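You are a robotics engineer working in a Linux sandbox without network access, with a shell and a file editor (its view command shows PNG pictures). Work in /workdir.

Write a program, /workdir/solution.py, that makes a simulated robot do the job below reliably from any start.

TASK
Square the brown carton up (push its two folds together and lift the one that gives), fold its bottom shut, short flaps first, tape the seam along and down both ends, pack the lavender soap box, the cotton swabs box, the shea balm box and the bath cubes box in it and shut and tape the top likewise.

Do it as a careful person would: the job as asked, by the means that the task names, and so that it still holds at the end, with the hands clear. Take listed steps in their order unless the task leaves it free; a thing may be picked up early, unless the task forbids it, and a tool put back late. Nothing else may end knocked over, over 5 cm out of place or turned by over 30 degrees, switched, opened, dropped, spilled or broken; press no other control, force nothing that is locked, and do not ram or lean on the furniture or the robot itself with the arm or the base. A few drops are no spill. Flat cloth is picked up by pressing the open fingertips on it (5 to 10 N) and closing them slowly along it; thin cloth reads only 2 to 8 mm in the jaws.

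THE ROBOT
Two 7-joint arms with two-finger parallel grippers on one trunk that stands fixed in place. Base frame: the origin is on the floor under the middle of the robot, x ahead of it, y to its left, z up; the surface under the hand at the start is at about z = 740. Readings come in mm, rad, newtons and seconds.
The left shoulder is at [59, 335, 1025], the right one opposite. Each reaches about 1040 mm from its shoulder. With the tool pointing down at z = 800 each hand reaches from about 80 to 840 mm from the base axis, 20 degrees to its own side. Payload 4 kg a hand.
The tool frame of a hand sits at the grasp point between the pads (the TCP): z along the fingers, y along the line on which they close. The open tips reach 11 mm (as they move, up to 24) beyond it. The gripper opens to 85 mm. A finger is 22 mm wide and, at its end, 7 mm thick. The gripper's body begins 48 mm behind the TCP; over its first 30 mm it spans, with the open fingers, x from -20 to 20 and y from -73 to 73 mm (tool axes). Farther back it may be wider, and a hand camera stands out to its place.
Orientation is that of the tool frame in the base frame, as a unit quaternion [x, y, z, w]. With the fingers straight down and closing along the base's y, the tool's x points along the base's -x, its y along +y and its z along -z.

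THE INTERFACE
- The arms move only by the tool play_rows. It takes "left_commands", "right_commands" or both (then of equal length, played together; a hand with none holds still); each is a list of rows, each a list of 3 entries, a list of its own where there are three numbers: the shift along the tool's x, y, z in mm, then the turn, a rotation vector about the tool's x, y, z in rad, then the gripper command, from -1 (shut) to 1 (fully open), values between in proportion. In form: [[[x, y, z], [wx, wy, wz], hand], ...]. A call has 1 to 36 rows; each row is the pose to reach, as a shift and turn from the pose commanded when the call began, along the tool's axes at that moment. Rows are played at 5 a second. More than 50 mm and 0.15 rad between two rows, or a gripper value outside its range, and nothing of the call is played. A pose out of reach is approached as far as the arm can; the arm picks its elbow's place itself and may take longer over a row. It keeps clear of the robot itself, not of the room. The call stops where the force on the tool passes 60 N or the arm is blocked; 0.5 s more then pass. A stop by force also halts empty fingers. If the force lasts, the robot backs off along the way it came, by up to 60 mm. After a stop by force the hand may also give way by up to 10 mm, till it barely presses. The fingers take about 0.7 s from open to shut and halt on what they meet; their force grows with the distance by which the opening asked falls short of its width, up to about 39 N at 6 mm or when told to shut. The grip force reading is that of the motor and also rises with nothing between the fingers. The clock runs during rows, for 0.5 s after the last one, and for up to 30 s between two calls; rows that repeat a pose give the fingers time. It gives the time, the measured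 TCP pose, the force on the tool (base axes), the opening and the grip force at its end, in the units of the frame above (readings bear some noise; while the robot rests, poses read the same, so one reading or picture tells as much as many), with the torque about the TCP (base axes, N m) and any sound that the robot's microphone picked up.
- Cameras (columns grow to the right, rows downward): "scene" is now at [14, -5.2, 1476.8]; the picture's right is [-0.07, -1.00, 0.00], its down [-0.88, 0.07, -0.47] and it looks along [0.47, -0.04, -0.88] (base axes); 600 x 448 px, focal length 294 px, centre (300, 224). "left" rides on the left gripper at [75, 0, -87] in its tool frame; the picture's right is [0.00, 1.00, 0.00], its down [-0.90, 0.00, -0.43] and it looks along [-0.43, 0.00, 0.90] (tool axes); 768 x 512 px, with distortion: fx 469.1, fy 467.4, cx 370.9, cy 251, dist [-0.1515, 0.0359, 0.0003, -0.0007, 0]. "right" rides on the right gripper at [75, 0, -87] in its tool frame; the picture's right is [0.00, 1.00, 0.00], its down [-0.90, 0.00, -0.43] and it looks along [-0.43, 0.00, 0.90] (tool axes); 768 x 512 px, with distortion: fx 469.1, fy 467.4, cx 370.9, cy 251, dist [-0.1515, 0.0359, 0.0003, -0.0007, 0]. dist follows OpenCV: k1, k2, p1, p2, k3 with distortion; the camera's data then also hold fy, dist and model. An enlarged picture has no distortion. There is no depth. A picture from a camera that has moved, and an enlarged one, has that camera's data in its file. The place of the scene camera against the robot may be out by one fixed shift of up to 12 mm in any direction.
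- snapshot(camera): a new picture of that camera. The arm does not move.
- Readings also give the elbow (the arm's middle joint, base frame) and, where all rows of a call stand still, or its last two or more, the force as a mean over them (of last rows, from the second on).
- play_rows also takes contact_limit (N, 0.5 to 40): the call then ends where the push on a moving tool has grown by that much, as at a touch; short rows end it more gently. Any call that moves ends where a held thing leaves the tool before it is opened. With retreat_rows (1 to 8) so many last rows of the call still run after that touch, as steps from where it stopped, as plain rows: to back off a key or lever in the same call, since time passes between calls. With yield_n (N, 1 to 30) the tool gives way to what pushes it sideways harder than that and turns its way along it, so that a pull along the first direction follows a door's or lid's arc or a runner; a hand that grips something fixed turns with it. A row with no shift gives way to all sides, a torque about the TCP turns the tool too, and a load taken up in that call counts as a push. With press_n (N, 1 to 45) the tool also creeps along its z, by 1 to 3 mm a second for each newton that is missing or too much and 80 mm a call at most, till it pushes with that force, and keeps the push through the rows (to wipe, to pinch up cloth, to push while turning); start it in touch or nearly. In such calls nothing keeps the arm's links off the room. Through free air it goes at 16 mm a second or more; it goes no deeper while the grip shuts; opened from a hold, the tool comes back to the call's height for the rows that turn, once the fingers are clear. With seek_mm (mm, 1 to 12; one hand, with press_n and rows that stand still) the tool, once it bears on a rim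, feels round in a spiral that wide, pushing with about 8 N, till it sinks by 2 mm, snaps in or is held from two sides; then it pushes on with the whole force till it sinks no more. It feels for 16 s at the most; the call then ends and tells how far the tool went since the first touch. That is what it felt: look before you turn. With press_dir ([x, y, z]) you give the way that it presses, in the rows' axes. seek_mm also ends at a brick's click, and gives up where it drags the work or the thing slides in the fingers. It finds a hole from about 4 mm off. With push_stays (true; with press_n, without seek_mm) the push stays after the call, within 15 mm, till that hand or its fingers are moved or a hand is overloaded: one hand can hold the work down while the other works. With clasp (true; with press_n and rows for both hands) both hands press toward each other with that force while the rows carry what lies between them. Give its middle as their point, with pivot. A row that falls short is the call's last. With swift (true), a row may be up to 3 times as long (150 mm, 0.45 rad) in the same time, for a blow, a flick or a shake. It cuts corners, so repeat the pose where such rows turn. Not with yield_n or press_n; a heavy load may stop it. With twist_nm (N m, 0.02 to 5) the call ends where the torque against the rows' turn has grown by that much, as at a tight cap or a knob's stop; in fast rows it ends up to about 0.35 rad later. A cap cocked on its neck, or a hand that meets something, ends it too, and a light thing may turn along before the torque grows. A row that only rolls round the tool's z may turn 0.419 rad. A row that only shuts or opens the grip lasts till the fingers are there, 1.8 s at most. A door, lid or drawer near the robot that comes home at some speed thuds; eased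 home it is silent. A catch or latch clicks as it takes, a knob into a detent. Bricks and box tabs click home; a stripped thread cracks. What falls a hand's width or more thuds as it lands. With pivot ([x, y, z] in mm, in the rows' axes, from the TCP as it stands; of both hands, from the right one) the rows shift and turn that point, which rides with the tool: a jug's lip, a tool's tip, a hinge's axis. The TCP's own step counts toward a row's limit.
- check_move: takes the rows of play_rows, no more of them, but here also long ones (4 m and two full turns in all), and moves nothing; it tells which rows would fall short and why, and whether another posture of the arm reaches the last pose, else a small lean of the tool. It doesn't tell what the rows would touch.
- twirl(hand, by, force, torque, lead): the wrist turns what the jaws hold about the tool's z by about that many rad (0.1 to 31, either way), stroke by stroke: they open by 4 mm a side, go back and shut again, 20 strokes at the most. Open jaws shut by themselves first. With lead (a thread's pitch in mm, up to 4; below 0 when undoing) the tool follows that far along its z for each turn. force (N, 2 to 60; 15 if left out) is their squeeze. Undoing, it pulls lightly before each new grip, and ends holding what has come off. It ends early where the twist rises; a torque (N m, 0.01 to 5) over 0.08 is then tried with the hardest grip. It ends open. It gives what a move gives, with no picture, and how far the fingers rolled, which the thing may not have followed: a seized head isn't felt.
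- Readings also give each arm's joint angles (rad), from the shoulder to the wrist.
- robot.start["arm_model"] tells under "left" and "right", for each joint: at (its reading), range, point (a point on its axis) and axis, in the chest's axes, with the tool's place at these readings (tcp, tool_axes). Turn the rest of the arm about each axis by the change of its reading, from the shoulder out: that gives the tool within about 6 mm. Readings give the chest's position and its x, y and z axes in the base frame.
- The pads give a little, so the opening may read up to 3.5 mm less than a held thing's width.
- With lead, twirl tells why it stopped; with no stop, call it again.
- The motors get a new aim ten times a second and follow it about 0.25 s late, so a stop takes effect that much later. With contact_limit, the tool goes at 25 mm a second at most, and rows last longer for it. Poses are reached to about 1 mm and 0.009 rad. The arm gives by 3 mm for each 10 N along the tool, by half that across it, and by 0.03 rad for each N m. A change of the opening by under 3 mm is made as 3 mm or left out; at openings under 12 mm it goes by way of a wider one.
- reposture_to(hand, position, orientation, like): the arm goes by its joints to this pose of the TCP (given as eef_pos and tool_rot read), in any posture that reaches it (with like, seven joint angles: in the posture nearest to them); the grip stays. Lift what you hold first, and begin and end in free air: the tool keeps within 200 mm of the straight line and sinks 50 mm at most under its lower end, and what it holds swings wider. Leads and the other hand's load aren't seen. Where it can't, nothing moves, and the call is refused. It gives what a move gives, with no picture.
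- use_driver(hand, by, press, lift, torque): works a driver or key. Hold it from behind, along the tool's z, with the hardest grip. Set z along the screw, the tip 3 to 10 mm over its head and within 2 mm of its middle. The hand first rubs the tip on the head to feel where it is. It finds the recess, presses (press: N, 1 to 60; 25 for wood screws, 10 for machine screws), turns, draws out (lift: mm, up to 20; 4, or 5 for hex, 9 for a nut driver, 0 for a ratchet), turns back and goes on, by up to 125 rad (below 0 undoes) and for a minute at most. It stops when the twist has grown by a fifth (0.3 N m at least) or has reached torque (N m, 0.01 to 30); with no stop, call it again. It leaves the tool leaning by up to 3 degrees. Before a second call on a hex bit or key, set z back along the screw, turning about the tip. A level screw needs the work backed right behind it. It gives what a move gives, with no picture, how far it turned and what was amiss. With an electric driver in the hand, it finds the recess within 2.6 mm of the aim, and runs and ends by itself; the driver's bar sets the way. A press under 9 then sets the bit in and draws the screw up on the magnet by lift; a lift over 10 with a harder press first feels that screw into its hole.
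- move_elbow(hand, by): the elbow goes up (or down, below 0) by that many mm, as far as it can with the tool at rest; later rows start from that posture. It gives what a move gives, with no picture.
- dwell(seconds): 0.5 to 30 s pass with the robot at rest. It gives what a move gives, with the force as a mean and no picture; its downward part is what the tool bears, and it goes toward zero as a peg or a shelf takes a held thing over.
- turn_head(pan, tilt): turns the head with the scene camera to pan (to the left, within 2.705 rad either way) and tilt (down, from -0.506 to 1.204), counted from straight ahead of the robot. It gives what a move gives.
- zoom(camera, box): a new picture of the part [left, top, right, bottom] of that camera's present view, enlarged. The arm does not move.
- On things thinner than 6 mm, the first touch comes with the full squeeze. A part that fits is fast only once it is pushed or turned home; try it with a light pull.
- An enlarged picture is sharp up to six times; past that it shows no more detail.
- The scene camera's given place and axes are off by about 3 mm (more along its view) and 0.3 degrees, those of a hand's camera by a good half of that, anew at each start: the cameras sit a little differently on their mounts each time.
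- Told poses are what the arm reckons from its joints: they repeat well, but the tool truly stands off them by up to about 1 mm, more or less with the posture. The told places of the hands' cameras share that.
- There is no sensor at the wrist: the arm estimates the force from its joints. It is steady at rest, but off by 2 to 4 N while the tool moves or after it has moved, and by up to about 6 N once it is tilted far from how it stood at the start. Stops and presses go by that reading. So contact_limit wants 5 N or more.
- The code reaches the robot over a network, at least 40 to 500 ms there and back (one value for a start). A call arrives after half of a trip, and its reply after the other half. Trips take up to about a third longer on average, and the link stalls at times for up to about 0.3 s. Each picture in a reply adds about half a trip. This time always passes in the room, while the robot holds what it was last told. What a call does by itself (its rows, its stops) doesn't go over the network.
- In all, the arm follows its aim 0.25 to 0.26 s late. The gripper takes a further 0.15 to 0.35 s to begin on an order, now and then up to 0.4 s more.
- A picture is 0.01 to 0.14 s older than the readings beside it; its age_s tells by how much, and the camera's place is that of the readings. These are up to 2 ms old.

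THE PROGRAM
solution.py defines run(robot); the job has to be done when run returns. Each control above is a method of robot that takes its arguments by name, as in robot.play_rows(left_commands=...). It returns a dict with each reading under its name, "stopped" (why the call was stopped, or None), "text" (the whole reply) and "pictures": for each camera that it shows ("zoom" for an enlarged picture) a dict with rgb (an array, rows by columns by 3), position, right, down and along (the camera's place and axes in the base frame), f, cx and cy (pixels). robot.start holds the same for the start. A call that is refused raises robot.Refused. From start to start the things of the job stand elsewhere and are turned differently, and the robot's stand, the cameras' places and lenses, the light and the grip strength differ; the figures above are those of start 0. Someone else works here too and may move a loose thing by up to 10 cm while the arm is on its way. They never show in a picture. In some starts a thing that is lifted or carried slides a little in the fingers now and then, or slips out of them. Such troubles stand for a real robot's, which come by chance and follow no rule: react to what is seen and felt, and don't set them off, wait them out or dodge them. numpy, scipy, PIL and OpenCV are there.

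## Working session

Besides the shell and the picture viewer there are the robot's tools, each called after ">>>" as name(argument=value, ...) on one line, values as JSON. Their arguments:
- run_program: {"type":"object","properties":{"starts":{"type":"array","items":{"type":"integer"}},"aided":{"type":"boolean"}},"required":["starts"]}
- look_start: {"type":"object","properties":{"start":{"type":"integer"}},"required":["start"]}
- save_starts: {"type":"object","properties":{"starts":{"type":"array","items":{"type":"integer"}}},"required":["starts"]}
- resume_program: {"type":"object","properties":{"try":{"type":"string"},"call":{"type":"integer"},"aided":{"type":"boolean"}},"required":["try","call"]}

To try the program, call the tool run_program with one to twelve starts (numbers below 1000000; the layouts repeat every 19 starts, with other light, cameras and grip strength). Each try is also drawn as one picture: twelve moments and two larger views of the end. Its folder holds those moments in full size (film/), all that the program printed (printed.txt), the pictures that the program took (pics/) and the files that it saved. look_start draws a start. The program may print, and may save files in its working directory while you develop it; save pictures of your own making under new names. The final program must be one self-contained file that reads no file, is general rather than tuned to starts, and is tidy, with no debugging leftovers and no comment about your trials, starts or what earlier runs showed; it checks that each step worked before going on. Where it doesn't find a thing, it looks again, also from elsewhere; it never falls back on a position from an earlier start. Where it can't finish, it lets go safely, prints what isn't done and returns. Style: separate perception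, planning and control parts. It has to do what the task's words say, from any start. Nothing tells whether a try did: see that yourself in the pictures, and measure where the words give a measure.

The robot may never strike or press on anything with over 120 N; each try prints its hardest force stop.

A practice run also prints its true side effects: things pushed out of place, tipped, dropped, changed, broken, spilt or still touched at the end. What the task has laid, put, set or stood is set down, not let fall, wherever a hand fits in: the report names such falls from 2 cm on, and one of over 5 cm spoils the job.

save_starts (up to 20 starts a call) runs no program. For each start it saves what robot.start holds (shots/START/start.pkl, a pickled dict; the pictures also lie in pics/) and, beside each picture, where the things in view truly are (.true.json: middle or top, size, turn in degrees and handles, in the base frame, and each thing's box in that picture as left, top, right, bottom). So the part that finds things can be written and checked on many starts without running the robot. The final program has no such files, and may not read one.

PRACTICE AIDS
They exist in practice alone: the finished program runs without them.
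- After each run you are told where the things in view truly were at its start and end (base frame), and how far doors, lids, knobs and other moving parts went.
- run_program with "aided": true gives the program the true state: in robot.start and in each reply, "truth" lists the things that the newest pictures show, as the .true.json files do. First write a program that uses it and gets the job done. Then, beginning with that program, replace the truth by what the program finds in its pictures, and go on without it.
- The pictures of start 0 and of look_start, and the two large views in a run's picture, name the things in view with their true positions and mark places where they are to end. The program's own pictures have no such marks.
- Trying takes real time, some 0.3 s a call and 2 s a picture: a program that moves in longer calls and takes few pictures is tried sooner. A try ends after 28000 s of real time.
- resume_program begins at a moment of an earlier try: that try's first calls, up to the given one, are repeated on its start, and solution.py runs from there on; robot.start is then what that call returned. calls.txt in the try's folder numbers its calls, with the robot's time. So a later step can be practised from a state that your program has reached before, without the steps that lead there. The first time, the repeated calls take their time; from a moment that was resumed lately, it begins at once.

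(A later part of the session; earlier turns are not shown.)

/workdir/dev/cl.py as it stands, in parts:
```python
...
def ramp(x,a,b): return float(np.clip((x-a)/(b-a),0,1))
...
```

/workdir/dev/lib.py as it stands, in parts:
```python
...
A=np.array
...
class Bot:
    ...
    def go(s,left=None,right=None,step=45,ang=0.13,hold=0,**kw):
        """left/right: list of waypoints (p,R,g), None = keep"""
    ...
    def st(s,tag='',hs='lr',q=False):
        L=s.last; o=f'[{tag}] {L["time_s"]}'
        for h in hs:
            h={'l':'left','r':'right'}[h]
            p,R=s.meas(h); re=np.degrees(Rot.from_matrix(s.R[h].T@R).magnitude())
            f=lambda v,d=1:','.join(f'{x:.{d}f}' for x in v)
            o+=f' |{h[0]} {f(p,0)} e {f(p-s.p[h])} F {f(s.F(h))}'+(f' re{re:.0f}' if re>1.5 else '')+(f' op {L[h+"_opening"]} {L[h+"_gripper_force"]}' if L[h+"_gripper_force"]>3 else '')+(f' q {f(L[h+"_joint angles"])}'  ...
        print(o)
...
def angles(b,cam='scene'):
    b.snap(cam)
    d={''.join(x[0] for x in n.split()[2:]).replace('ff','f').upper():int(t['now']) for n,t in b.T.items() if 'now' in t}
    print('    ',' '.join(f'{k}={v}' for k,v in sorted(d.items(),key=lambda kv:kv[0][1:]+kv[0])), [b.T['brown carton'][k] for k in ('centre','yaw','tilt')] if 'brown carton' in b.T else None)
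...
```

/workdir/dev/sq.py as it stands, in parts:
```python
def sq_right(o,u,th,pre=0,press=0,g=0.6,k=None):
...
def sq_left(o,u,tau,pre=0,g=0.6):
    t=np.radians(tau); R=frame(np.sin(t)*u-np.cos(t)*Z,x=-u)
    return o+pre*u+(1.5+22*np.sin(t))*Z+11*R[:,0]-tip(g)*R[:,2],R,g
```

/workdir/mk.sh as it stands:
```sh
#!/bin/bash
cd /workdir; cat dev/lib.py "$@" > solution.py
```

```bash
cd /workdir; ls; ls dev; ls runs | tail -30
```

```text
dev
last.sh
mk.sh
mont.py
pics
runs
shots
solution.py
start0
v
cl.py
e1.py
e10.py
e11.py
e2.py
e3.py
e4.py
e5.py
e6.py
e7.py
e8.py
e9.py
lay.py
lib.py
short.py
sq.py
state
t.py
util.py
vee.py
002_start0
003_start0
004_start0
005_start0
006_start0
007_start0
008_start0
009_start0
010_start0
011_start0
012_start0
013_start0
014_start0
015_start0
016_start0
017_start0
018_start0
019_start0
020_start0
021_start0
022_start0
023_start0
024_start0
025_start0
```

```bash
cd /workdir; cat dev/lib.py; cat dev/cl.py dev/sq.py dev/e10.py
```

```text
import numpy as np, json
from scipy.spatial.transform import Rotation as Rot, Slerp
np.set_printoptions(precision=1, suppress=True, linewidth=200)
A=np.array
def unit(v):
    v=A(v,float); return v/np.linalg.norm(v)
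def frame(z,y=None,x=None):
    z=unit(z)
    if y is not None:
        y=A(y,float); y=unit(y-z*(y@z)); x=np.cross(y,z)
    else:
        x=A(x,float); x=unit(x-z*(x@z)); y=np.cross(z,x)
    return np.column_stack([x,y,z])
def rot(axis,deg): return Rot.from_rotvec(unit(axis)*np.radians(deg)).as_matrix()
Z=A([0,0,1.]); X=A([1.,0,0]); Y=A([0,1.,0])
DOWN=frame(-Z,y=Y)
class Bot:
    def __init__(s,robot):
        s.r=robot; s.last=robot.start; s.p={}; s.R={}; s.g={}
        for h in ('left','right'):
            s.sync(h); s.g[h]=s.last[h+'_opening']/42.5-1
        s.n=0; s.mem={}
        import pickle,os
        if s.last['time_s']>0:
            import glob
            me=A([float(v) for v in s.key()[19:-4].split('_')])
            fs=[f for f in glob.glob('/workdir/dev/state/*.pkl') if np.all(np.abs(A([float(v) for v in f[19:-4].split('_')])-me)<[3,1.5,1.5])]
            f=min(fs,key=lambda f:(round(abs(float(f[19:].split('_')[0])-me[0]),1),-os.path.getmtime(f)))
            s.p,s.R,s.g,s.mem=pickle.load(open(f,'rb')); print('state restored',f[19:],me)
    def key(s): return '/workdir/dev/state/%s_%s_%s.pkl'%(s.last['time_s'],s.last['left_eef_pos'][0],s.last['right_eef_pos'][1])
    def keep(s):
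        import pickle
        pickle.dump((s.p,s.R,s.g,s.mem),open(s.key(),'wb'))
    def meas(s,h): return A(s.last[h+'_eef_pos'],float),Rot.from_quat(s.last[h+'_tool_rot']).as_matrix()
    def sync(s,h): s.p[h],s.R[h]=s.meas(h)
    def F(s,h): return A(s.last[h+'_ft_force'])
    def rows(s,h,poses):
        p0,R0=s.p[h],s.R[h]
        return [[(R0.T@(p-p0)).tolist(),Rot.from_matrix(R0.T@R).as_rotvec().tolist(),float(np.clip(g,-1,1))] for p,R,g in poses]
    def play(s,paths,**kw):
        n=max(len(v) for v in paths.values())
        for i in range(0,n,36):
            a={h+'_commands':s.rows(h,v[i:i+36]) for h,v in paths.items()}
            s.last=s.r.play_rows(**a,**kw); s.n+=1
            for h,v in paths.items(): s.p[h],s.R[h],s.g[h]=v[i:i+36][-1]
            short=[l for l in s.last['text'].split('\n') if 'out of reach' in l]
            if short:
                print('SHORT',short)
                for h in paths:
                    if any(l.startswith(h) for l in short): s.sync(h)
            if s.last['stopped'] or kw.get('press_n') or kw.get('yield_n'):
                for h in paths: s.sync(h)
            if s.last['stopped']:
                print('STOP',s.last['stopped'][:300]); break
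        s.keep()
        return s.last
    def go(s,left=None,right=None,step=45,ang=0.13,hold=0,**kw):
        """left/right: list of waypoints (p,R,g), None = keep"""
        W={h:(w if isinstance(w,list) else [w]) for h,w in (('left',left),('right',right)) if w is not None}
        m=max(len(w) for w in W.values())
        cur={h:(s.p[h],s.R[h],s.g[h]) for h in W}; paths={h:[] for h in W}
        for k in range(m):
            tg={}; n=1
            for h in W:
                w=W[h][min(k,len(W[h])-1)]; w=tuple(w)+(None,)*(3-len(w))
                t=tuple(c if v is None else v for c,v in zip(cur[h],w)); t=(A(t[0],float),t[1],t[2]); tg[h]=t
                n=max(n,int(np.ceil(np.linalg.norm(t[0]-cur[h][0])/step-1e-6)),int(np.ceil(Rot.from_matrix(cur[h][1].T@t[1]).magnitude()/ang-1e-6)))
            for h in W:
                rv=Rot.from_matrix(cur[h][1].T@tg[h][1]).as_rotvec()
                for i in range(1,n+1):
                    f=i/n
                    paths[h].append((cur[h][0]+f*(tg[h][0]-cur[h][0]),cur[h][1]@Rot.from_rotvec(rv*f).as_matrix(),tg[h][2]))
                cur[h]=tg[h]
        for h in W: paths[h]+=[paths[h][-1]]*hold
        return s.play(paths,**kw)
    def st(s,tag='',hs='lr',q=False):
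        L=s.last; o=f'[{tag}] {L["time_s"]}'
        for h in hs:
            h={'l':'left','r':'right'}[h]
            p,R=s.meas(h); re=np.degrees(Rot.from_matrix(s.R[h].T@R).magnitude())
            f=lambda v,d=1:','.join(f'{x:.{d}f}' for x in v)
            o+=f' |{h[0]} {f(p,0)} e {f(p-s.p[h])} F {f(s.F(h))}'+(f' re{re:.0f}' if re>1.5 else '')+(f' op {L[h+"_opening"]} {L[h+"_gripper_force"]}' if L[h+"_gripper_force"]>3 else '')+(f' q {f(L[h+"_joint angles"])}' if q else '')
        print(o)
    def snap(s,cam):
        r=s.r.snapshot(camera=cam); s.note(r); return r['pictures'][cam]
    def zoom(s,cam,box):
        r=s.r.zoom(camera=cam,box=box); s.note(r); return r['pictures']['zoom']
    def note(s,r):
        s.T={t['name']:t for t in r.get('truth',[])}
def truth(r): return {t['name']:t for t in r.get('truth',[])}
def look_pose(target,dirn,dist,up):
    """tool pose so the hand camera looks along dirn at target; picture's up toward `up`"""
    Cl=np.column_stack([[0,1,0],[-0.9023,0,-0.4311],[-0.4311,0,0.9023]])
    al=unit(dirn); dn=-A(up,float); dn=unit(dn-al*(dn@al)); rt=np.cross(dn,al)
    R=np.column_stack([rt,dn,al])@Cl.T
    R=Rot.from_matrix(R).as_matrix()
    return A(target)-al*dist-R@A([75,0,-87.]),R
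class Kin:
    def __init__(s,start,h):
        m=start['arm_model'][h]; s.c=A(start['chest position']); s.C=A(start['chest axes']).T
        s.at=A(m['at']); s.lo,s.hi=A(m['range']).T
        s.pt=A(m['point'])@s.C.T+s.c; s.ax=A([unit(a) for a in m['axis']])@s.C.T
        s.tcp=s.C@A(m['tcp'])+s.c; s.R0=Rot.from_matrix(s.C@A(m['tool_axes']).T).as_matrix()
    def fk(s,q,full=False):
        R=np.eye(3); t=np.zeros(3); P=[]; Ax=[]
        Rs=Rot.from_rotvec(s.ax*(A(q)-s.at)[:,None]).as_matrix()
        for i in range(7):
            P.append(R@s.pt[i]+t); Ax.append(R@s.ax[i])
            t=t+R@(s.pt[i]-Rs[i]@s.pt[i]); R=R@Rs[i]
        p=R@s.tcp+t; Rt=R@s.R0
        if full: return p,Rt,A(P),A(Ax)
        return p,Rt
    def ik(s,p,R,q,it=40,lim=True,bias=None):
        q=A(q,float)
        for k in range(it):
            pc,Rc,P,Ax=s.fk(q,True)
            e=np.r_[(p-pc)/300,Rot.from_matrix(R@Rc.T).as_rotvec()]
            if np.linalg.norm(e)<1e-4 and (bias is None or k>it//2): break
            J=np.vstack([np.cross(Ax,pc-P).T/300,Ax.T])
            Ji=J.T@np.linalg.inv(J@J.T+1e-3*np.eye(6))
            dq=Ji@e
            if bias is not None and k<it//2: dq+=(np.eye(7)-Ji@J)@bias(q)
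            dq*=min(1,0.4/max(1e-9,np.abs(dq).max()))
            q=q+dq
            if lim: q=np.clip(q,s.lo,s.hi)
        return q,np.linalg.norm(e[:3])*300,np.linalg.norm(e[3:])

def angles(b,cam='scene'):
    b.snap(cam)
    d={''.join(x[0] for x in n.split()[2:]).replace('ff','f').upper():int(t['now']) for n,t in b.T.items() if 'now' in t}
    print('    ',' '.join(f'{k}={v}' for k,v in sorted(d.items(),key=lambda kv:kv[0][1:]+kv[0])), [b.T['brown carton'][k] for k in ('centre','yaw','tilt')] if 'brown carton' in b.T else None)
def tip(g): return 11+13.5*np.sqrt(max(0,1-((g+1)/2)**2))
def interp(p0,R0,ws,step=45,ang=0.13):
    out=[]
    for w in ws:
        p1,R1=A(w[0],float),(R0 if len(w)<2 or w[1] is None else w[1])
        rv=Rot.from_matrix(R0.T@R1).as_rotvec()
        n=max(1,int(np.ceil(np.linalg.norm(p1-p0)/step)),int(np.ceil(np.linalg.norm(rv)/ang)))
        out+=[(p0+(p1-p0)*i/n,R0@Rot.from_rotvec(rv*i/n).as_matrix()) for i in range(1,n+1)]
        p0,R0=p1,R1
    return out
def qcost(k,q,side):
    m=np.minimum(q-k.lo,k.hi-q)
    p,R,P,Ax=k.fk(q,True)
    sv=np.linalg.svd(np.vstack([np.cross(Ax,p-P).T/300,Ax.T]),compute_uv=False)[-1]
    c=np.sum(np.maximum(0,0.35-m)**2)*20+max(0,0.3-sv)**2*40
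    c+=(max(0,1150-P[3][2])/200)**2+(max(0,150-side*P[3][1])/100)**2+(max(0,900-P[4][2])/60)**2
    c+=0.03*(q[2]+0.7)**2+0.01*q[4]**2+max(0,0.2-q[1])**2*8
    return c
def follow(k,q,path,side):
    worst=qcost(k,q,side)
    for p,R in path:
        q,e,er=k.ik(p,R,q,it=8)
        if e>1 or er>0.01: return None,1e3
        worst=max(worst,qcost(k,q,side))
    return q,worst
def postures(k,p,R,side):
    out=[]
    for q3 in (-1.6,-1.1,-0.6,-0.1,0.4):
        for q5,q6 in ((0.5,1.2),(-2.2,-1.2),(2.2,-1.2),(-1.,1.2),(1.8,1.2),(0,-1)):
            for q7 in (-1.6,1.6):
                q,e,er=k.ik(p,R,[0,0.8,q3,1.5,q5,q6,q7],lim=False,it=30)
                q=(q+np.pi)%(2*np.pi)-np.pi
                if e<0.5 and er<0.005 and np.all(q>k.lo+0.03) and np.all(q<k.hi-0.03) and all(np.abs(q-o).max()>0.25 for o in out): out.append(q)
    return out
def best_posture(k,ws,side,qnow=None):
    p,R=A(ws[0][0],float),ws[0][1]; path=interp(p,R,ws[1:],step=60,ang=0.2)
    res=[]
    for q in sorted(postures(k,p,R,side),key=lambda q:qcost(k,q,side))[:14]:
        c=follow(k,q,path,side)[1]
        if qnow is not None: c+=0.005*np.sum((q-qnow)**2)
        res.append((c,q))
    return min(res,key=lambda t:t[0]) if res else (1e4,None)
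SIDE={'left':1,'right':-1}
def kins(start=None):
    import pickle
    if start is None or 'arm_model' not in start: start=pickle.load(open('/workdir/shots/0/start.pkl','rb'))
    return {h:Kin(start,h) for h in SIDE}
def transit(b,h,ws,g=None):
    """go to ws[0] in a posture that suits the whole of ws"""
    if not hasattr(b,'K'): b.K=kins(b.r.start)
    k=b.K[h]; qn=A(b.last[h+'_joint angles'])
    c,q=best_posture(k,ws,SIDE[h],qn)
    c2=follow(k,qn,interp(b.p[h],b.R[h],ws),SIDE[h])[1]
    print('transit',h,round(c,2),round(c2,2),q)
    if c>100: raise RuntimeError('no posture')
    if c2<c+0.5: return b.go(**{h:(ws[0][0],ws[0][1],g)})
    b.last=b.r.reposture_to(hand=h,position=A(ws[0][0],float).tolist(),orientation=Rot.from_matrix(ws[0][1]).as_quat().tolist(),like=q.tolist())
    if b.last['stopped']: print('STOP',b.last['stopped']); b.sync(h)
    else: b.p[h],b.R[h]=A(ws[0][0],float),ws[0][1]
    if g is not None: b.go(**{h:(b.p[h],None,g)})
def project(pic,P):
    d=A(P,float)-pic['position']; x=d@pic['right']/(d@pic['along']); y=d@pic['down']/(d@pic['along'])
    if pic.get('dist') is not None:
        k1,k2,p1,p2,k3=pic['dist']; r2=x*x+y*y; f=1+k1*r2+k2*r2*r2+k3*r2**3
        x,y=x*f+2*p1*x*y+p2*(r2+2*x*x),y*f+p1*(r2+2*y*y)+2*p2*x*y
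    return np.stack([pic['cx']+pic['f']*x,pic['cy']+pic.get('fy',pic['f'])*y],-1)
def ortho(pic,o,ex,ey,xr,yr,res=1.0):
    import cv2
    xs=np.arange(xr[0],xr[1],res); ys=np.arange(yr[0],yr[1],res)
    P=A(o)+xs[None,:,None]*A(ex)+ys[:,None,None]*A(ey)
    uv=project(pic,P).astype(np.float32)
    return cv2.remap(pic['rgb'],uv[...,0]-0.5,uv[...,1]-0.5,cv2.INTER_LINEAR)
def grid(im,xr,yr,res,step=20):
    import cv2
    im=np.ascontiguousarray(im); g=im.copy()
    for x in range(int(np.ceil(xr[0]/step))*step,int(xr[1]),step):
        c=int((x-xr[0])/res); cv2.line(g,(c,0),(c,im.shape[0]),(0,255,255),1)
    for y in range(int(np.ceil(yr[0]/step))*step,int(yr[1]),step):
        c=int((y-yr[0])/res); cv2.line(g,(0,c),(im.shape[1],c),(0,255,255),1)
    im=cv2.addWeighted(im,0.75,g,0.25,0)
    for x in range(int(np.ceil(xr[0]/step))*step,int(xr[1]),step): cv2.putText(im,str(x),(int((x-xr[0])/res)-8,10),0,0.33,(255,255,0))
    for y in range(int(np.ceil(yr[0]/step))*step,int(yr[1]),step): cv2.putText(im,str(y),(0,int((y-yr[0])/res)+3),0,0.33,(255,255,0))
    return im
def save(im,name):
    from PIL import Image
    Image.fromarray(im).save(name)
def zoom_at(b,P,half,cam='scene',pic=None):
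    pic=pic or b.r.start['pictures'][cam]
    c=project(pic,P); r=half*pic['f']/((A(P)-pic['position'])@pic['along']); H,W=pic['rgb'].shape[:2]
    box=[int(max(0,c[0]-r*W/H)),int(max(0,c[1]-r)),int(min(W,c[0]+r*W/H)),int(min(H,c[1]+r))]
    return b.zoom(cam,box)

def gun_tool(roller,gx,gz,grip=(-45,-16.5,6),cam=1):
    """tool pose for roller centre, gun axes"""
    gy=np.cross(gz,gx); G=np.column_stack([gx,gy,gz])
    return A(roller)+G@(A(grip)-A([142.5,-48.5,0])),frame(-gz,x=cam*gx)
def gun_axes(s,psi):
    """s travel dir; handle leans psi deg from vertical toward s"""
    t=np.radians(psi); gx=-(np.cos(t)*Z+np.sin(t)*s); gz=np.cross(Z,s)
    return gx,gz
def plate(n,e,tau):
    t=np.radians(tau)
    return frame(-(np.sin(t)*n+np.cos(t)*e),x=-np.cos(t)*n+np.sin(t)*e)
def plate_pose(c,n,e,tau,g):
    R=plate(n,e,tau); return c-11*R[:,0]-tip(g)*R[:,2],R,g
def pitch(w,p): return np.cos(np.radians(p))*Z-np.sin(np.radians(p))*w
def ramp(x,a,b): return float(np.clip((x-a)/(b-a),0,1))
def square_path(o,u,g=0.6,TAU=50,PRE=20):
    """o = left fold on the table"""
    L=[];R=[]
    for th in (0,1,2,3,4,6,8,11,14,18,22,26,30,35,40,45,50,55,60,65,70,75,80,85,90):
        t=np.radians(max(th,2)); pre=PRE*(1-ramp(th,22,50))
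        tl=TAU*ramp(th,20,80); tr=TAU*ramp(th,30,75)
        hl=2+22*np.sin(np.radians(tl))+35*ramp(th,55,90)
        ul=min(0,-3.5*np.sin(t))+max(0,hl-6)/np.tan(t)
        hr=min(2+150*np.sin(np.radians(th)),102)
        cu,cz=220+150*np.cos(t)+3.5*np.sin(t),3.5+150*np.sin(t)-3.5*np.cos(t)
        if cz>hr: ur=max(cu-(cz-hr)/np.tan(t),cu-(cz-hr)*np.tan(np.radians(tr)))
        else: ur=cu
        L.append(plate_pose(o+(ul+pre)*u+hl*Z,-u,Z,tl,g)); R.append(plate_pose(o+(ur-pre)*u+hr*Z,u,Z,tr,g))
    return L,R
def clasp_pose(c,u,e,half,tau,g):
    return plate_pose(c-half*u,-u,e,tau,g),plate_pose(c+half*u,u,e,tau,g)
def sq_right(o,u,th,pre=0,press=0,g=0.6,k=None):
    t=np.radians(th); w=np.cross(Z,u); d=42.5*(g+1)
    k1=ramp(th,45,62) if k is None else k; k2=ramp(th,60,82) if k is None else k
    tilt=np.radians(13*k1); psi=np.radians(55*k2); lean=np.radians(5*(1-k1))
    y=np.cos(tilt)*(-w*np.cos(psi)+u*np.sin(psi))-np.sin(tilt)*Z
    z=-Z+np.tan(lean)*u; z=unit(z-y*(z@y))
    R=frame(z,x=u*np.cos(psi)+w*np.sin(psi)-y*((u*np.cos(psi)+w*np.sin(psi))@y))
    top=7+150*np.sin(t); z2=max(2,top-11-press)
    cu,cz=220+150*np.cos(t),3.5+150*np.sin(t)
    u2=cu+3.5*np.sin(t)-(max(0,cz-z2)/np.tan(t) if th>80 else 0)
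    return o+(u2-pre)*u+z2*Z-d/2*w-d/2*y+11*R[:,0]-tip(g)*z,R,g
def sq_left(o,u,tau,pre=0,g=0.6):
    t=np.radians(tau); R=frame(np.sin(t)*u-np.cos(t)*Z,x=-u)
    return o+pre*u+(1.5+22*np.sin(t))*Z+11*R[:,0]-tip(g)*R[:,2],R,g
def run(robot):
    b=Bot(robot)
    u=-Y; w=X; o=A([483,-65,740.])
    b.go(left=(b.p['left']+Z*25,),right=(b.p['right']+Z*25,))
    l=sq_left(o,u,4,-12); r=sq_right(o,u,2,-12)
    b.go(left=[(b.p['left']+Z*130,),(l[0]+Z*130,rot(Z,90)@b.R['left']),(l[0]+Z*130,l[1],l[2])],right=[(b.p['right']+Z*130,),(r[0]+Z*130,rot(Z,-90)@b.R['right']),(r[0]+Z*130,r[1],r[2])]); b.st(q=True)
    b.go(left=[(l[0]+Z*20,)],right=[(r[0]+Z*20,)])
    b.go(left=l,right=r,step=8)
    for ths in ((2,2,3,4,6),(8,11,14,18,22),(26,30,35,40,45,50,55),(60,65,70,75,80,85)):
        pre=lambda t:14*(1-ramp(t,18,45))
        b.go(left=[sq_left(o,u,4+18*ramp(t,50,75),pre(t)) for t in ths],right=[sq_right(o,u,t,pre(t)) for t in ths],step=4,ang=.06,hold=2); b.st(ths[-1]); angles(b)
        if b.T['brown carton left wall']['now']<4 and ths[-1]>10: return
    b.go(right=sq_right(o,u,86,press=8),step=2,hold=2); b.st('press')
    b.go(left=[(b.p['left']-u*10+Z*10,),(b.p['left']-u*90+Z*200,)]); b.st('left off'); angles(b)
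    for th in (110,125,135):
        b.go(right=[sq_right(o,u,t,press=8) for t in np.linspace(86,th,12)],step=8,hold=2); b.st(th); angles(b)
        b.go(right=[sq_right(o,u,t,press=8 if t>th-25 else 0,k=1) for t in np.linspace(th,55,24)],step=8,hold=2); b.st('back'); angles(b)
        break
```

```bash
cd /workdir; cat runs/024_start0/calls.txt | cut -c1-150; cat runs/024_start0/printed.txt | cut -c1-250; cat dev/e11.py; cat runs/009_start0/printed.txt | cut -c1-250 | tail -30
```

```text
1 3.2 s play_rows
2 4.7 s play_rows
3 7.1 s play_rows
4 9.7 s play_rows
5 10.6 s play_rows
6 11.5 s play_rows
7 17.9 s play_rows
8 19.3 s play_rows
9 20.6 s play_rows
10 24.0 s play_rows
11 24.2 s snapshot
12 27.7 s play_rows
13 27.8 s snapshot
14 33.5 s play_rows
15 33.7 s snapshot
16 40.6 s play_rows
17 40.7 s snapshot
18 42.8 s play_rows
19 44.8 s play_rows
20 45.0 s snapshot
21 48.5 s play_rows
22 48.7 s snapshot
23 54.8 s play_rows
24 54.9 s snapshot
state restored 10.6_479.9_-395.3.pkl [  10.6  479.9 -395.3]
[] 17.9 |l 482,-41,891 e -0.6,-0.6,0.1 F 0.1,0.0,-1.0 q 1.0,0.7,0.5,1.4,-0.4,1.1,-2.0 |r 484,-457,892 e 0.6,-0.5,0.3 F 1.7,-1.6,1.0 q 0.1,0.5,0.4,1.8,-0.1,0.9,-1.2
[6] 24.0 |l 485,-53,761 e 1.7,13.6,-0.1 F -4.2,20.8,6.8 |r 484,-443,773 e 0.6,-13.3,1.5 F 2.6,-21.2,0.7
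     BBF=0 FBF=0 LBF=0 BTF=0 FTF=0 LTF=0 BW=178 LW=2 [[484.0, -174.0, 745.0], -91.0, 2]
[22] 27.7 |l 485,-52,761 e 2.0,12.1,-0.0 F -3.2,19.1,6.2 |r 484,-433,815 e 0.8,-10.1,2.4 F 1.5,-17.5,3.3
     BBF=0 FBF=0 LBF=0 RBF=0 BTF=0 FTF=0 LTF=0 BW=157 LW=22 [[485.0, -174.0, 742.0], -90.0, 0]
[55] 33.5 |l 483,-50,761 e 0.2,1.7,-0.9 F -2.4,3.9,-3.4 |r 480,-385,884 e 0.1,-0.9,0.8 F 0.6,-4.7,1.0
     BBF=0 FBF=0 LBF=0 RBF=0 BTF=0 FTF=0 LTF=0 BW=125 LW=54 [[483.0, -175.0, 743.0], -91.0, 0]
[85] 40.6 |l 483,-47,763 e 0.2,0.3,-0.4 F -1.7,1.1,-0.9 |r 474,-284,912 e -0.2,-0.2,0.2 F 1.7,-1.9,0.5
     BBF=0 FBF=0 LBF=0 RBF=0 BTF=0 FTF=0 LTF=0 BW=94 LW=85 [[481.0, -177.0, 746.0], -92.0, 2]
[press] 42.8 |l 483,-47,762 e -0.2,0.5,-1.2 F -1.6,2.2,-2.2 |r 475,-281,906 e 0.1,-0.3,2.0 F 0.1,-3.1,5.8
[left off] 44.8 |l 483,43,963 e 0.3,0.2,0.1 F -0.8,0.0,-0.1 |r 474,-281,904 e -0.1,-0.2,-0.1 F 0.3,-1.1,0.3
     BBF=0 FBF=0 LBF=0 RBF=0 BTF=0 FTF=0 LTF=0 BW=145 LW=35 [[492.0, -115.0, 742.0], -96.0, 0]
[110] 48.5 |l 483,42,963 e 0.2,0.1,-0.6 F -0.6,0.0,0.0 |r 475,-225,895 e 0.1,0.1,-0.3 F 1.3,-1.5,1.4
     BBF=0 FBF=0 LBF=0 RBF=0 BTF=0 FTF=0 LTF=0 BW=145 LW=35 [[492.0, -115.0, 742.0], -96.0, 0]
[back] 54.8 |l 483,42,963 e 0.2,0.0,-0.5 F -0.7,-0.1,0.0 |r 475,-356,885 e 0.2,0.2,-0.3 F 0.8,0.0,0.1
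     BBF=0 FBF=0 LBF=0 RBF=0 BTF=0 LTF=0 BW=145 LW=35 [[492.0, -115.0, 742.0], -96.0, 0]
def run(robot):
    b=Bot(robot)
    u=-Y; w=X; o=A([483,-65,740.])
    def sweep(a,c): b.go(right=[sq_right(o,u,t,k=1) for t in np.linspace(a,c,int(abs(a-c)/3)+2)],step=8,hold=2)
    def rel():
        b.go(right=[(lambda p,R,g:(p+u*25*ramp(t,60,30),R,g))(*sq_right(o,u,t,k=1)) for t in np.linspace(85,60,9)]+[(sq_right(o,u,60,k=1)[0]+u*90+Z*10,)],step=8,hold=2); b.st('rel','r'); angles(b)
    def back():
        th=b.T['brown carton left wall']['now']-5
        b.go(right=[(sq_right(o,u,th,k=1)[0]+u*30,)],step=15); sweep(th,85); b.st('85','r'); angles(b)
    rel(); back(); robot.dwell(seconds=30); rel(); robot.dwell(seconds=20); angles(b); back(); robot.dwell(seconds=30); robot.dwell(seconds=30); rel()
[65] 82.6 |l 541,-39,761 e -1.4,-5.9,1.4 F -1.1,14.0,3.4 re2 |r 512,-336,888 e -1.7,0.3,-3.3 F 0.2,-15.6,1.9
     BBF=0 FBF=0 LBF=0 RBF=0 BTF=0 FTF=0 LTF=0 RTF=0 BW=111 LW=68 RW=68 [[527.0, -166.0, 748.0], -96.0, 3]
[rel] 87.2 |l 539,-46,760 e -3.8,-12.8,0.4 F 1.3,3.0,-0.5 |r 506,-400,839 e 0.4,7.9,-3.9 F 0.8,-0.9,1.0
     BBF=0 LBF=0 RBF=0 BTF=0 FTF=0 LTF=0 RTF=0 BW=137 LW=42 RW=42 [[527.0, -167.0, 742.0], -95.0, 0]
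     BBF=0 LBF=0 RBF=0 BTF=0 FTF=0 LTF=0 RTF=0 BW=137 LW=42 RW=42 [[526.0, -167.0, 742.0], -95.0, 0]
[-0.  -0.4 -0.9] [-0.1 -1.   0. ]
[shift] 104.8 |l 536,-87,762 e -2.5,-12.3,0.3 F 0.1,2.1,-1.3 |r 507,-389,881 e 0.0,7.6,-3.5 F 1.0,-1.7,0.5
     BBF=0 FBF=0 LBF=0 RBF=0 BTF=0 FTF=0 LTF=0 RTF=0 BW=111 LW=68 RW=68 [[523.0, -216.0, 750.0], -95.0, 2]
[80] 107.9 |l 536,-87,762 e -2.5,-12.4,0.3 F -0.1,1.8,-1.2 |r 512,-340,899 e -0.6,8.1,-3.7 F 0.8,-3.7,1.0
     BBF=0 FBF=0 LBF=0 RBF=0 BTF=0 FTF=0 LTF=0 RTF=0 BW=93 LW=86 RW=86 [[523.0, -217.0, 755.0], -95.0, 4]
[95] 110.8 |l 541,-76,761 e 3.0,-1.1,-0.2 F 0.1,19.5,-0.1 re3 |r 515,-315,901 e -1.6,-5.7,-3.3 F -0.7,-21.8,1.5
     BBF=0 FBF=0 LBF=0 RBF=0 BTF=0 FTF=0 LTF=0 RTF=0 BW=87 LW=93 RW=93 [[526.0, -207.0, 756.0], -96.0, 4]
[rel] 115.7 |l 536,-87,762 e -2.4,-12.1,0.4 F -1.0,1.0,-0.3 |r 505,-414,881 e 0.6,8.2,-3.8 F 0.8,-1.9,-0.4
     BBF=0 FBF=0 LBF=0 RBF=0 BTF=0 FTF=0 LTF=0 RTF=0 BW=120 LW=59 RW=59 [[523.0, -214.0, 742.0], -95.0, 0]
     BBF=0 FBF=0 LBF=0 RBF=0 BTF=0 FTF=0 LTF=0 RTF=0 BW=120 LW=59 RW=59 [[523.0, -214.0, 742.0], -95.0, 0]
```

```bash
cd /workdir; cat > dev/e12.py <<'E'
def run(robot):
    b=Bot(robot)
    u=-Y; w=X; o=A([483,-65,740.])
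    for i in range(2): robot.dwell(seconds=30)
    angles(b)
    b.go(right=[(lambda p,R,g:(p+u*25*ramp(t,60,30),R,g))(*sq_right(o,u,t,k=1)) for t in np.linspace(85,60,9)]+[(sq_right(o,u,60,k=1)[0]+u*90+Z*10,)],step=3,hold=2); b.st('rel','r'); angles(b)
E
./mk.sh dev/cl.py dev/sq.py dev/e12.py
```

```text
(no output)
```

>>> resume_program(try="runs/024_start0", call=16, aided=true)

```text
start 0: the program ran to its end; ended at 115 s after 6 calls; force stops 0; side effects: none; picture: runs/026_start0/film.png
truly, at the start (base frame, mm): brown carton middle [529.0, -145.0, 742.0], turned -95.0 degrees; lavender soap box middle [592.0, 80.0, 761.0], turned 34.0 degrees; brown carton inside top [484.0, -141.0, 818.0], turned -95.0 degrees; cotton swabs box middle [592.0, 238.0, 764.0], turned 34.0 degrees; shea balm box middle [666.0, 131.0, 764.0], turned 34.0 degrees; bath cubes box middle [518.0, 187.0, 762.0], turned 34.0 degrees; grey goods tray middle [592.0, 159.0, 746.0], turned 34.0 degrees; brown carton left wall middle [532.0, -110.0, 748.0], turned to 2.0 degrees (shut 90.0, open 0.0); brown carton back wall middle [515.0, -294.0, 751.0], turned to 178.0 degrees (shut 90.0, open 0.0); brown carton front bottom flap middle [440.0, -136.0, 742.0], turned to 0.0 degrees (shut 90.0, open 0.0); brown carton left bottom flap middle [448.0, -102.0, 748.0], turned to 0.0 degrees (shut 90.0, open 0.0); brown carton back bottom flap middle [426.0, -286.0, 751.0], turned to 0.0 degrees (shut 90.0, open 0.0); brown carton front top flap middle [617.0, -153.0, 742.0], turned to 0.0 degrees (shut 90.0, open 0.0); brown carton left top flap middle [617.0, -118.0, 748.0], turned to 0.0 degrees (shut 90.0, open 0.0); brown carton back top flap middle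 [603.0, -303.0, 751.0], turned to 0.0 degrees (shut 90.0, open 0.0); carton leaflet middle [877.0, -251.0, 873.0], turned -92.0 degrees
truly, at the end (base frame, mm): brown carton middle [483.0, -173.0, 742.0], turned -91.0 degrees; lavender soap box middle [592.0, 80.0, 761.0], turned 34.0 degrees; brown carton inside top [438.0, -173.0, 818.0], turned -91.0 degrees; cotton swabs box middle [592.0, 238.0, 764.0], turned 34.0 degrees; shea balm box middle [666.0, 131.0, 764.0], turned 34.0 degrees; bath cubes box middle [518.0, 187.0, 762.0], turned 34.0 degrees; brown carton left wall middle [484.0, -121.0, 792.0], turned to 38.3 degrees (shut 90.0, open 0.0); brown carton left bottom flap middle [399.0, -120.0, 792.0], turned to 0.0 degrees (shut 90.0, open 0.0); brown carton left top flap middle [569.0, -122.0, 792.0], turned to 0.0 degrees (shut 90.0, open 0.0); brown carton right wall middle [481.0, -343.0, 789.0], turned to 38.3 degrees (shut 90.0, open 0.0); brown carton front bottom flap middle [394.0, -172.0, 742.0], turned to 0.2 degrees (shut 90.0, open 0.0); brown carton front top flap middle [572.0, -174.0, 742.0], turned to 0.2 degrees (shut 90.0, open 0.0); brown carton back wall middle [482.0, -291.0, 839.0], turned to 141.7 degrees (shut 90.0, open 0.0); brown carton right bottom flap middle [396.0, -342.0, 789.0], turned to -0.0 degrees (shut 90.0, open 0.0); brown carton right top flap middle [566.0, -344.0, 789.0], turned to -0.0 degrees (shut 90.0, open 0.0); brown carton back bottom flap middle [393.0, -290.0, 839.0], turned to 0.0 degrees (shut 90.0, open 0.0)
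truly, parts that move: brown carton left wall turns from 90 (shut) to 0 (open) degrees: 2 at the start, 2 to 85.9 on the way, 38.3 at the end; brown carton back wall turns from 90 (shut) to 0 (open) degrees: 178 at the start, 94.1 to 178 on the way, 141.7 at the end; brown carton front bottom flap turns from 90 (shut) to 0 (open) degrees: 0 at the start, 0 to 0.2 on the way, 0.2 at the end; brown carton left bottom flap turns from 90 (shut) to 0 (open) degrees: 0 at the start, 0 to 0 on the way, 0 at the end; brown carton back bottom flap turns from 90 (shut) to 0 (open) degrees: 0 at the start, 0 to 0 on the way, 0 at the end; brown carton front top flap turns from 90 (shut) to 0 (open) degrees: 0 at the start, 0 to 0.2 on the way, 0.2 at the end; brown carton left top flap turns from 90 (shut) to 0 (open) degrees: 0 at the start, 0 to 0 on the way, 0 at the end; brown carton back top flap turns from 90 (shut) to 0 (open) degrees: 0 at the start, 0 to 0 on the way, 0 at the end
state restored 40.6_483.2_-283.8.pkl [  40.6  483.1 -283.7]
     BBF=0 FBF=0 LBF=0 RBF=0 BTF=0 FTF=0 LTF=0 BW=94 LW=85 [[481.0, -177.0, 746.0], -92.0, 2]
[rel] 115.2 |r 474,-436,902 e -0.2,-0.1,-0.3 F 0.5,0.0,0.8
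     BBF=0 FBF=0 LBF=0 RBF=0 BTF=0 FTF=0 LTF=0 BW=141 LW=38 [[483.0, -173.0, 742.0], -91.0, 0]
```

```bash
cd /workdir
cat > dev/e12.py <<'E'
def run(robot):
    b=Bot(robot)
    u=-Y; w=X; o=A([483,-65,740.])
    ths=(88,92,96)
    b.go(left=[sq_left(o,u,t) for t in (26,30,30)],right=[sq_right(o,u,t) for t in ths],step=4,ang=.06,hold=2); b.st(96); angles(b)
    b.go(right=sq_right(o,u,97,press=11),step=2,hold=2); b.st('press')
    b.go(left=[(b.p['left']-u*15+Z*10,),(b.p['left']-u*150+Z*200,)]); b.st('left off'); angles(b)
    th=135
    b.go(right=[sq_right(o,u,t,press=11-5*ramp(t,105,120)) for t in np.linspace(97,th,12)],step=8,hold=2); b.st(th); angles(b)
    b.go(right=[sq_right(o,u,t,press=6-10*ramp(t,110,90),k=1) for t in np.linspace(th,85,24)],step=8,hold=2); b.st('back'); angles(b)
    b.go(right=(b.p['right']+u*40+Z*15,),step=4); angles(b)
E
./mk.sh dev/cl.py dev/sq.py dev/e12.py
```

```text
(no output)
```

>>> resume_program(try="runs/024_start0", call=16, aided=true)

```text
start 0: the program ran to its end; ended at 63 s after 11 calls; force stops 0; side effects: none; picture: runs/027_start0/film.png
truly, at the start (base frame, mm): brown carton middle [529.0, -145.0, 742.0], turned -95.0 degrees; lavender soap box middle [592.0, 80.0, 761.0], turned 34.0 degrees; brown carton inside top [484.0, -141.0, 818.0], turned -95.0 degrees; cotton swabs box middle [592.0, 238.0, 764.0], turned 34.0 degrees; shea balm box middle [666.0, 131.0, 764.0], turned 34.0 degrees; bath cubes box middle [518.0, 187.0, 762.0], turned 34.0 degrees; grey goods tray middle [592.0, 159.0, 746.0], turned 34.0 degrees; brown carton left wall middle [532.0, -110.0, 748.0], turned to 2.0 degrees (shut 90.0, open 0.0); brown carton back wall middle [515.0, -294.0, 751.0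], turned to 178.0 degrees (shut 90.0, open 0.0); brown carton front bottom flap middle [440.0, -136.0, 742.0], turned to 0.0 degrees (shut 90.0, open 0.0); brown carton left bottom flap middle [448.0, -102.0, 748.0], turned to 0.0 degrees (shut 90.0, open 0.0); brown carton back bottom flap middle [426.0, -286.0, 751.0], turned to 0.0 degrees (shut 90.0, open 0.0); brown carton front top flap middle [617.0, -153.0, 742.0], turned to 0.0 degrees (shut 90.0, open 0.0); brown carton left top flap middle [617.0, -118.0, 748.0], turned to 0.0 degrees (shut 90.0, open 0.0); brown carton back top flap middle [603.0, -303.0, 751.0], turned to 0.0 degrees (shut 90.0, open 0.0); carton leaflet middle [877.0, -251.0, 873.0], turned -92.0 degrees
truly, at the end (base frame, mm): brown carton middle [482.0, -173.0, 742.0], turned -91.0 degrees; lavender soap box middle [592.0, 80.0, 761.0], turned 34.0 degrees; cotton swabs box middle [592.0, 238.0, 764.0], turned 34.0 degrees; shea balm box middle [666.0, 131.0, 764.0], turned 34.0 degrees; bath cubes box middle [518.0, 187.0, 762.0], turned 34.0 degrees; brown carton right wall middle [479.0, -297.0, 818.0], turned to 81.2 degrees (shut 90.0, open 0.0); brown carton back wall middle [482.0, -196.0, 894.0], turned to 98.8 degrees (shut 90.0, open 0.0); brown carton right bottom flap middle [394.0, -294.0, 817.0], turned to -0.0 degrees (shut 90.0, open 0.0); brown carton right top flap middle [564.0, -299.0, 817.0], turned to -0.0 degrees (shut 90.0, open 0.0); brown carton back bottom flap middle [393.0, -194.0, 894.0], turned to 0.0 degrees (shut 90.0, open 0.0); brown carton back top flap middle [571.0, -198.0, 894.0], turned to 0.0 degrees (shut 90.0, open 0.0); brown carton left wall middle [485.0, -73.0, 818.0], turned to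 81.2 degrees (shut 90.0, open 0.0); brown carton left bottom flap middle [400.0, -71.0, 818.0], turned to -0.0 degrees (shut 90.0, open 0.0); brown carton left top flap middle [570.0, -75.0, 818.0], turned to -0.0 degrees (shut 90.0, open 0.0); grey goods tray middle [592.0, 159.0, 746.0], turned 34.0 degrees; brown carton front bottom flap middle [393.0, -171.0, 742.0], turned to 0.2 degrees (shut 90.0, open 0.0)
truly, parts that move: brown carton left wall turns from 90 (shut) to 0 (open) degrees: 2 at the start, 2 to 134.3 on the way, 81.2 at the end; brown carton back wall turns from 90 (shut) to 0 (open) degrees: 178 at the start, 45.7 to 178 on the way, 98.8 at the end; brown carton front bottom flap turns from 90 (shut) to 0 (open) degrees: 0 at the start, 0 to 0.2 on the way, 0.2 at the end; brown carton left bottom flap turns from 90 (shut) to 0 (open) degrees: 0 at the start, 0 to 0 on the way, -0 at the end; brown carton back bottom flap turns from 90 (shut) to 0 (open) degrees: 0 at the start, 0 to 0 on the way, 0 at the end; brown carton front top flap turns from 90 (shut) to 0 (open) degrees: 0 at the start, 0 to 0.7 on the way, 0.6 at the end; brown carton left top flap turns from 90 (shut) to 0 (open) degrees: 0 at the start, 0 to 0 on the way, -0 at the end; brown carton back top flap turns from 90 (shut) to 0 (open) degrees: 0 at the start, 0 to 0 on the way, 0 at the end
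state restored 40.6_483.2_-283.8.pkl [  40.6  483.1 -283.7]
[96] 43.2 |l 483,-46,763 e -0.2,0.3,-0.6 F -0.5,1.4,-1.6 |r 475,-257,912 e 0.1,-0.3,0.4 F 0.2,-3.3,0.5
     BBF=0 FBF=0 LBF=0 RBF=0 BTF=0 FTF=0 LTF=0 RTF=0 BW=82 LW=97 RW=97 [[481.0, -177.0, 748.0], -92.0, 2]
[press] 45.7 |l 482,-45,762 e -0.5,0.7,-1.2 F -0.6,2.3,-3.7 |r 475,-254,905 e 0.9,0.7,5.0 F -0.8,-1.1,11.5 op 69.3 4.3
[left off] 48.5 |l 484,103,963 e 0.6,-1.0,-0.7 F -1.4,0.4,-1.0 |r 475,-255,904 e 0.9,0.3,3.4 F -0.4,-1.1,8.9
     BBF=0 FBF=0 LBF=0 RBF=0 BTF=0 FTF=0 LTF=0 RTF=0 BW=82 LW=97 RW=97 [[483.0, -177.0, 742.0], -91.0, 0]
[135] 53.8 |l 484,103,963 e 0.8,-0.9,-0.7 F -1.5,0.4,-0.9 |r 475,-178,863 e 0.7,-0.3,0.5 F 1.2,-1.3,2.1
     BBF=0 FBF=0 LBF=0 RBF=0 BTF=0 FTF=0 RTF=0 BW=45 LW=134 RW=134 [[482.0, -176.0, 742.0], -91.0, 0]
[back] 59.9 |l 484,103,963 e 0.8,-1.0,-0.7 F -1.6,0.4,-0.9 |r 475,-284,915 e 0.7,-0.2,-0.5 F 0.4,-1.7,0.0
     BBF=0 FBF=0 LBF=0 RBF=0 BTF=0 FTF=0 LTF=0 RTF=0 BW=96 LW=83 RW=83 [[482.0, -173.0, 742.0], -91.0, 0]
     BBF=0 FBF=0 LBF=0 RBF=0 BTF=0 LTF=0 RTF=0 BW=98 LW=81 RW=81 [[482.0, -173.0, 742.0], -91.0, 0]
```

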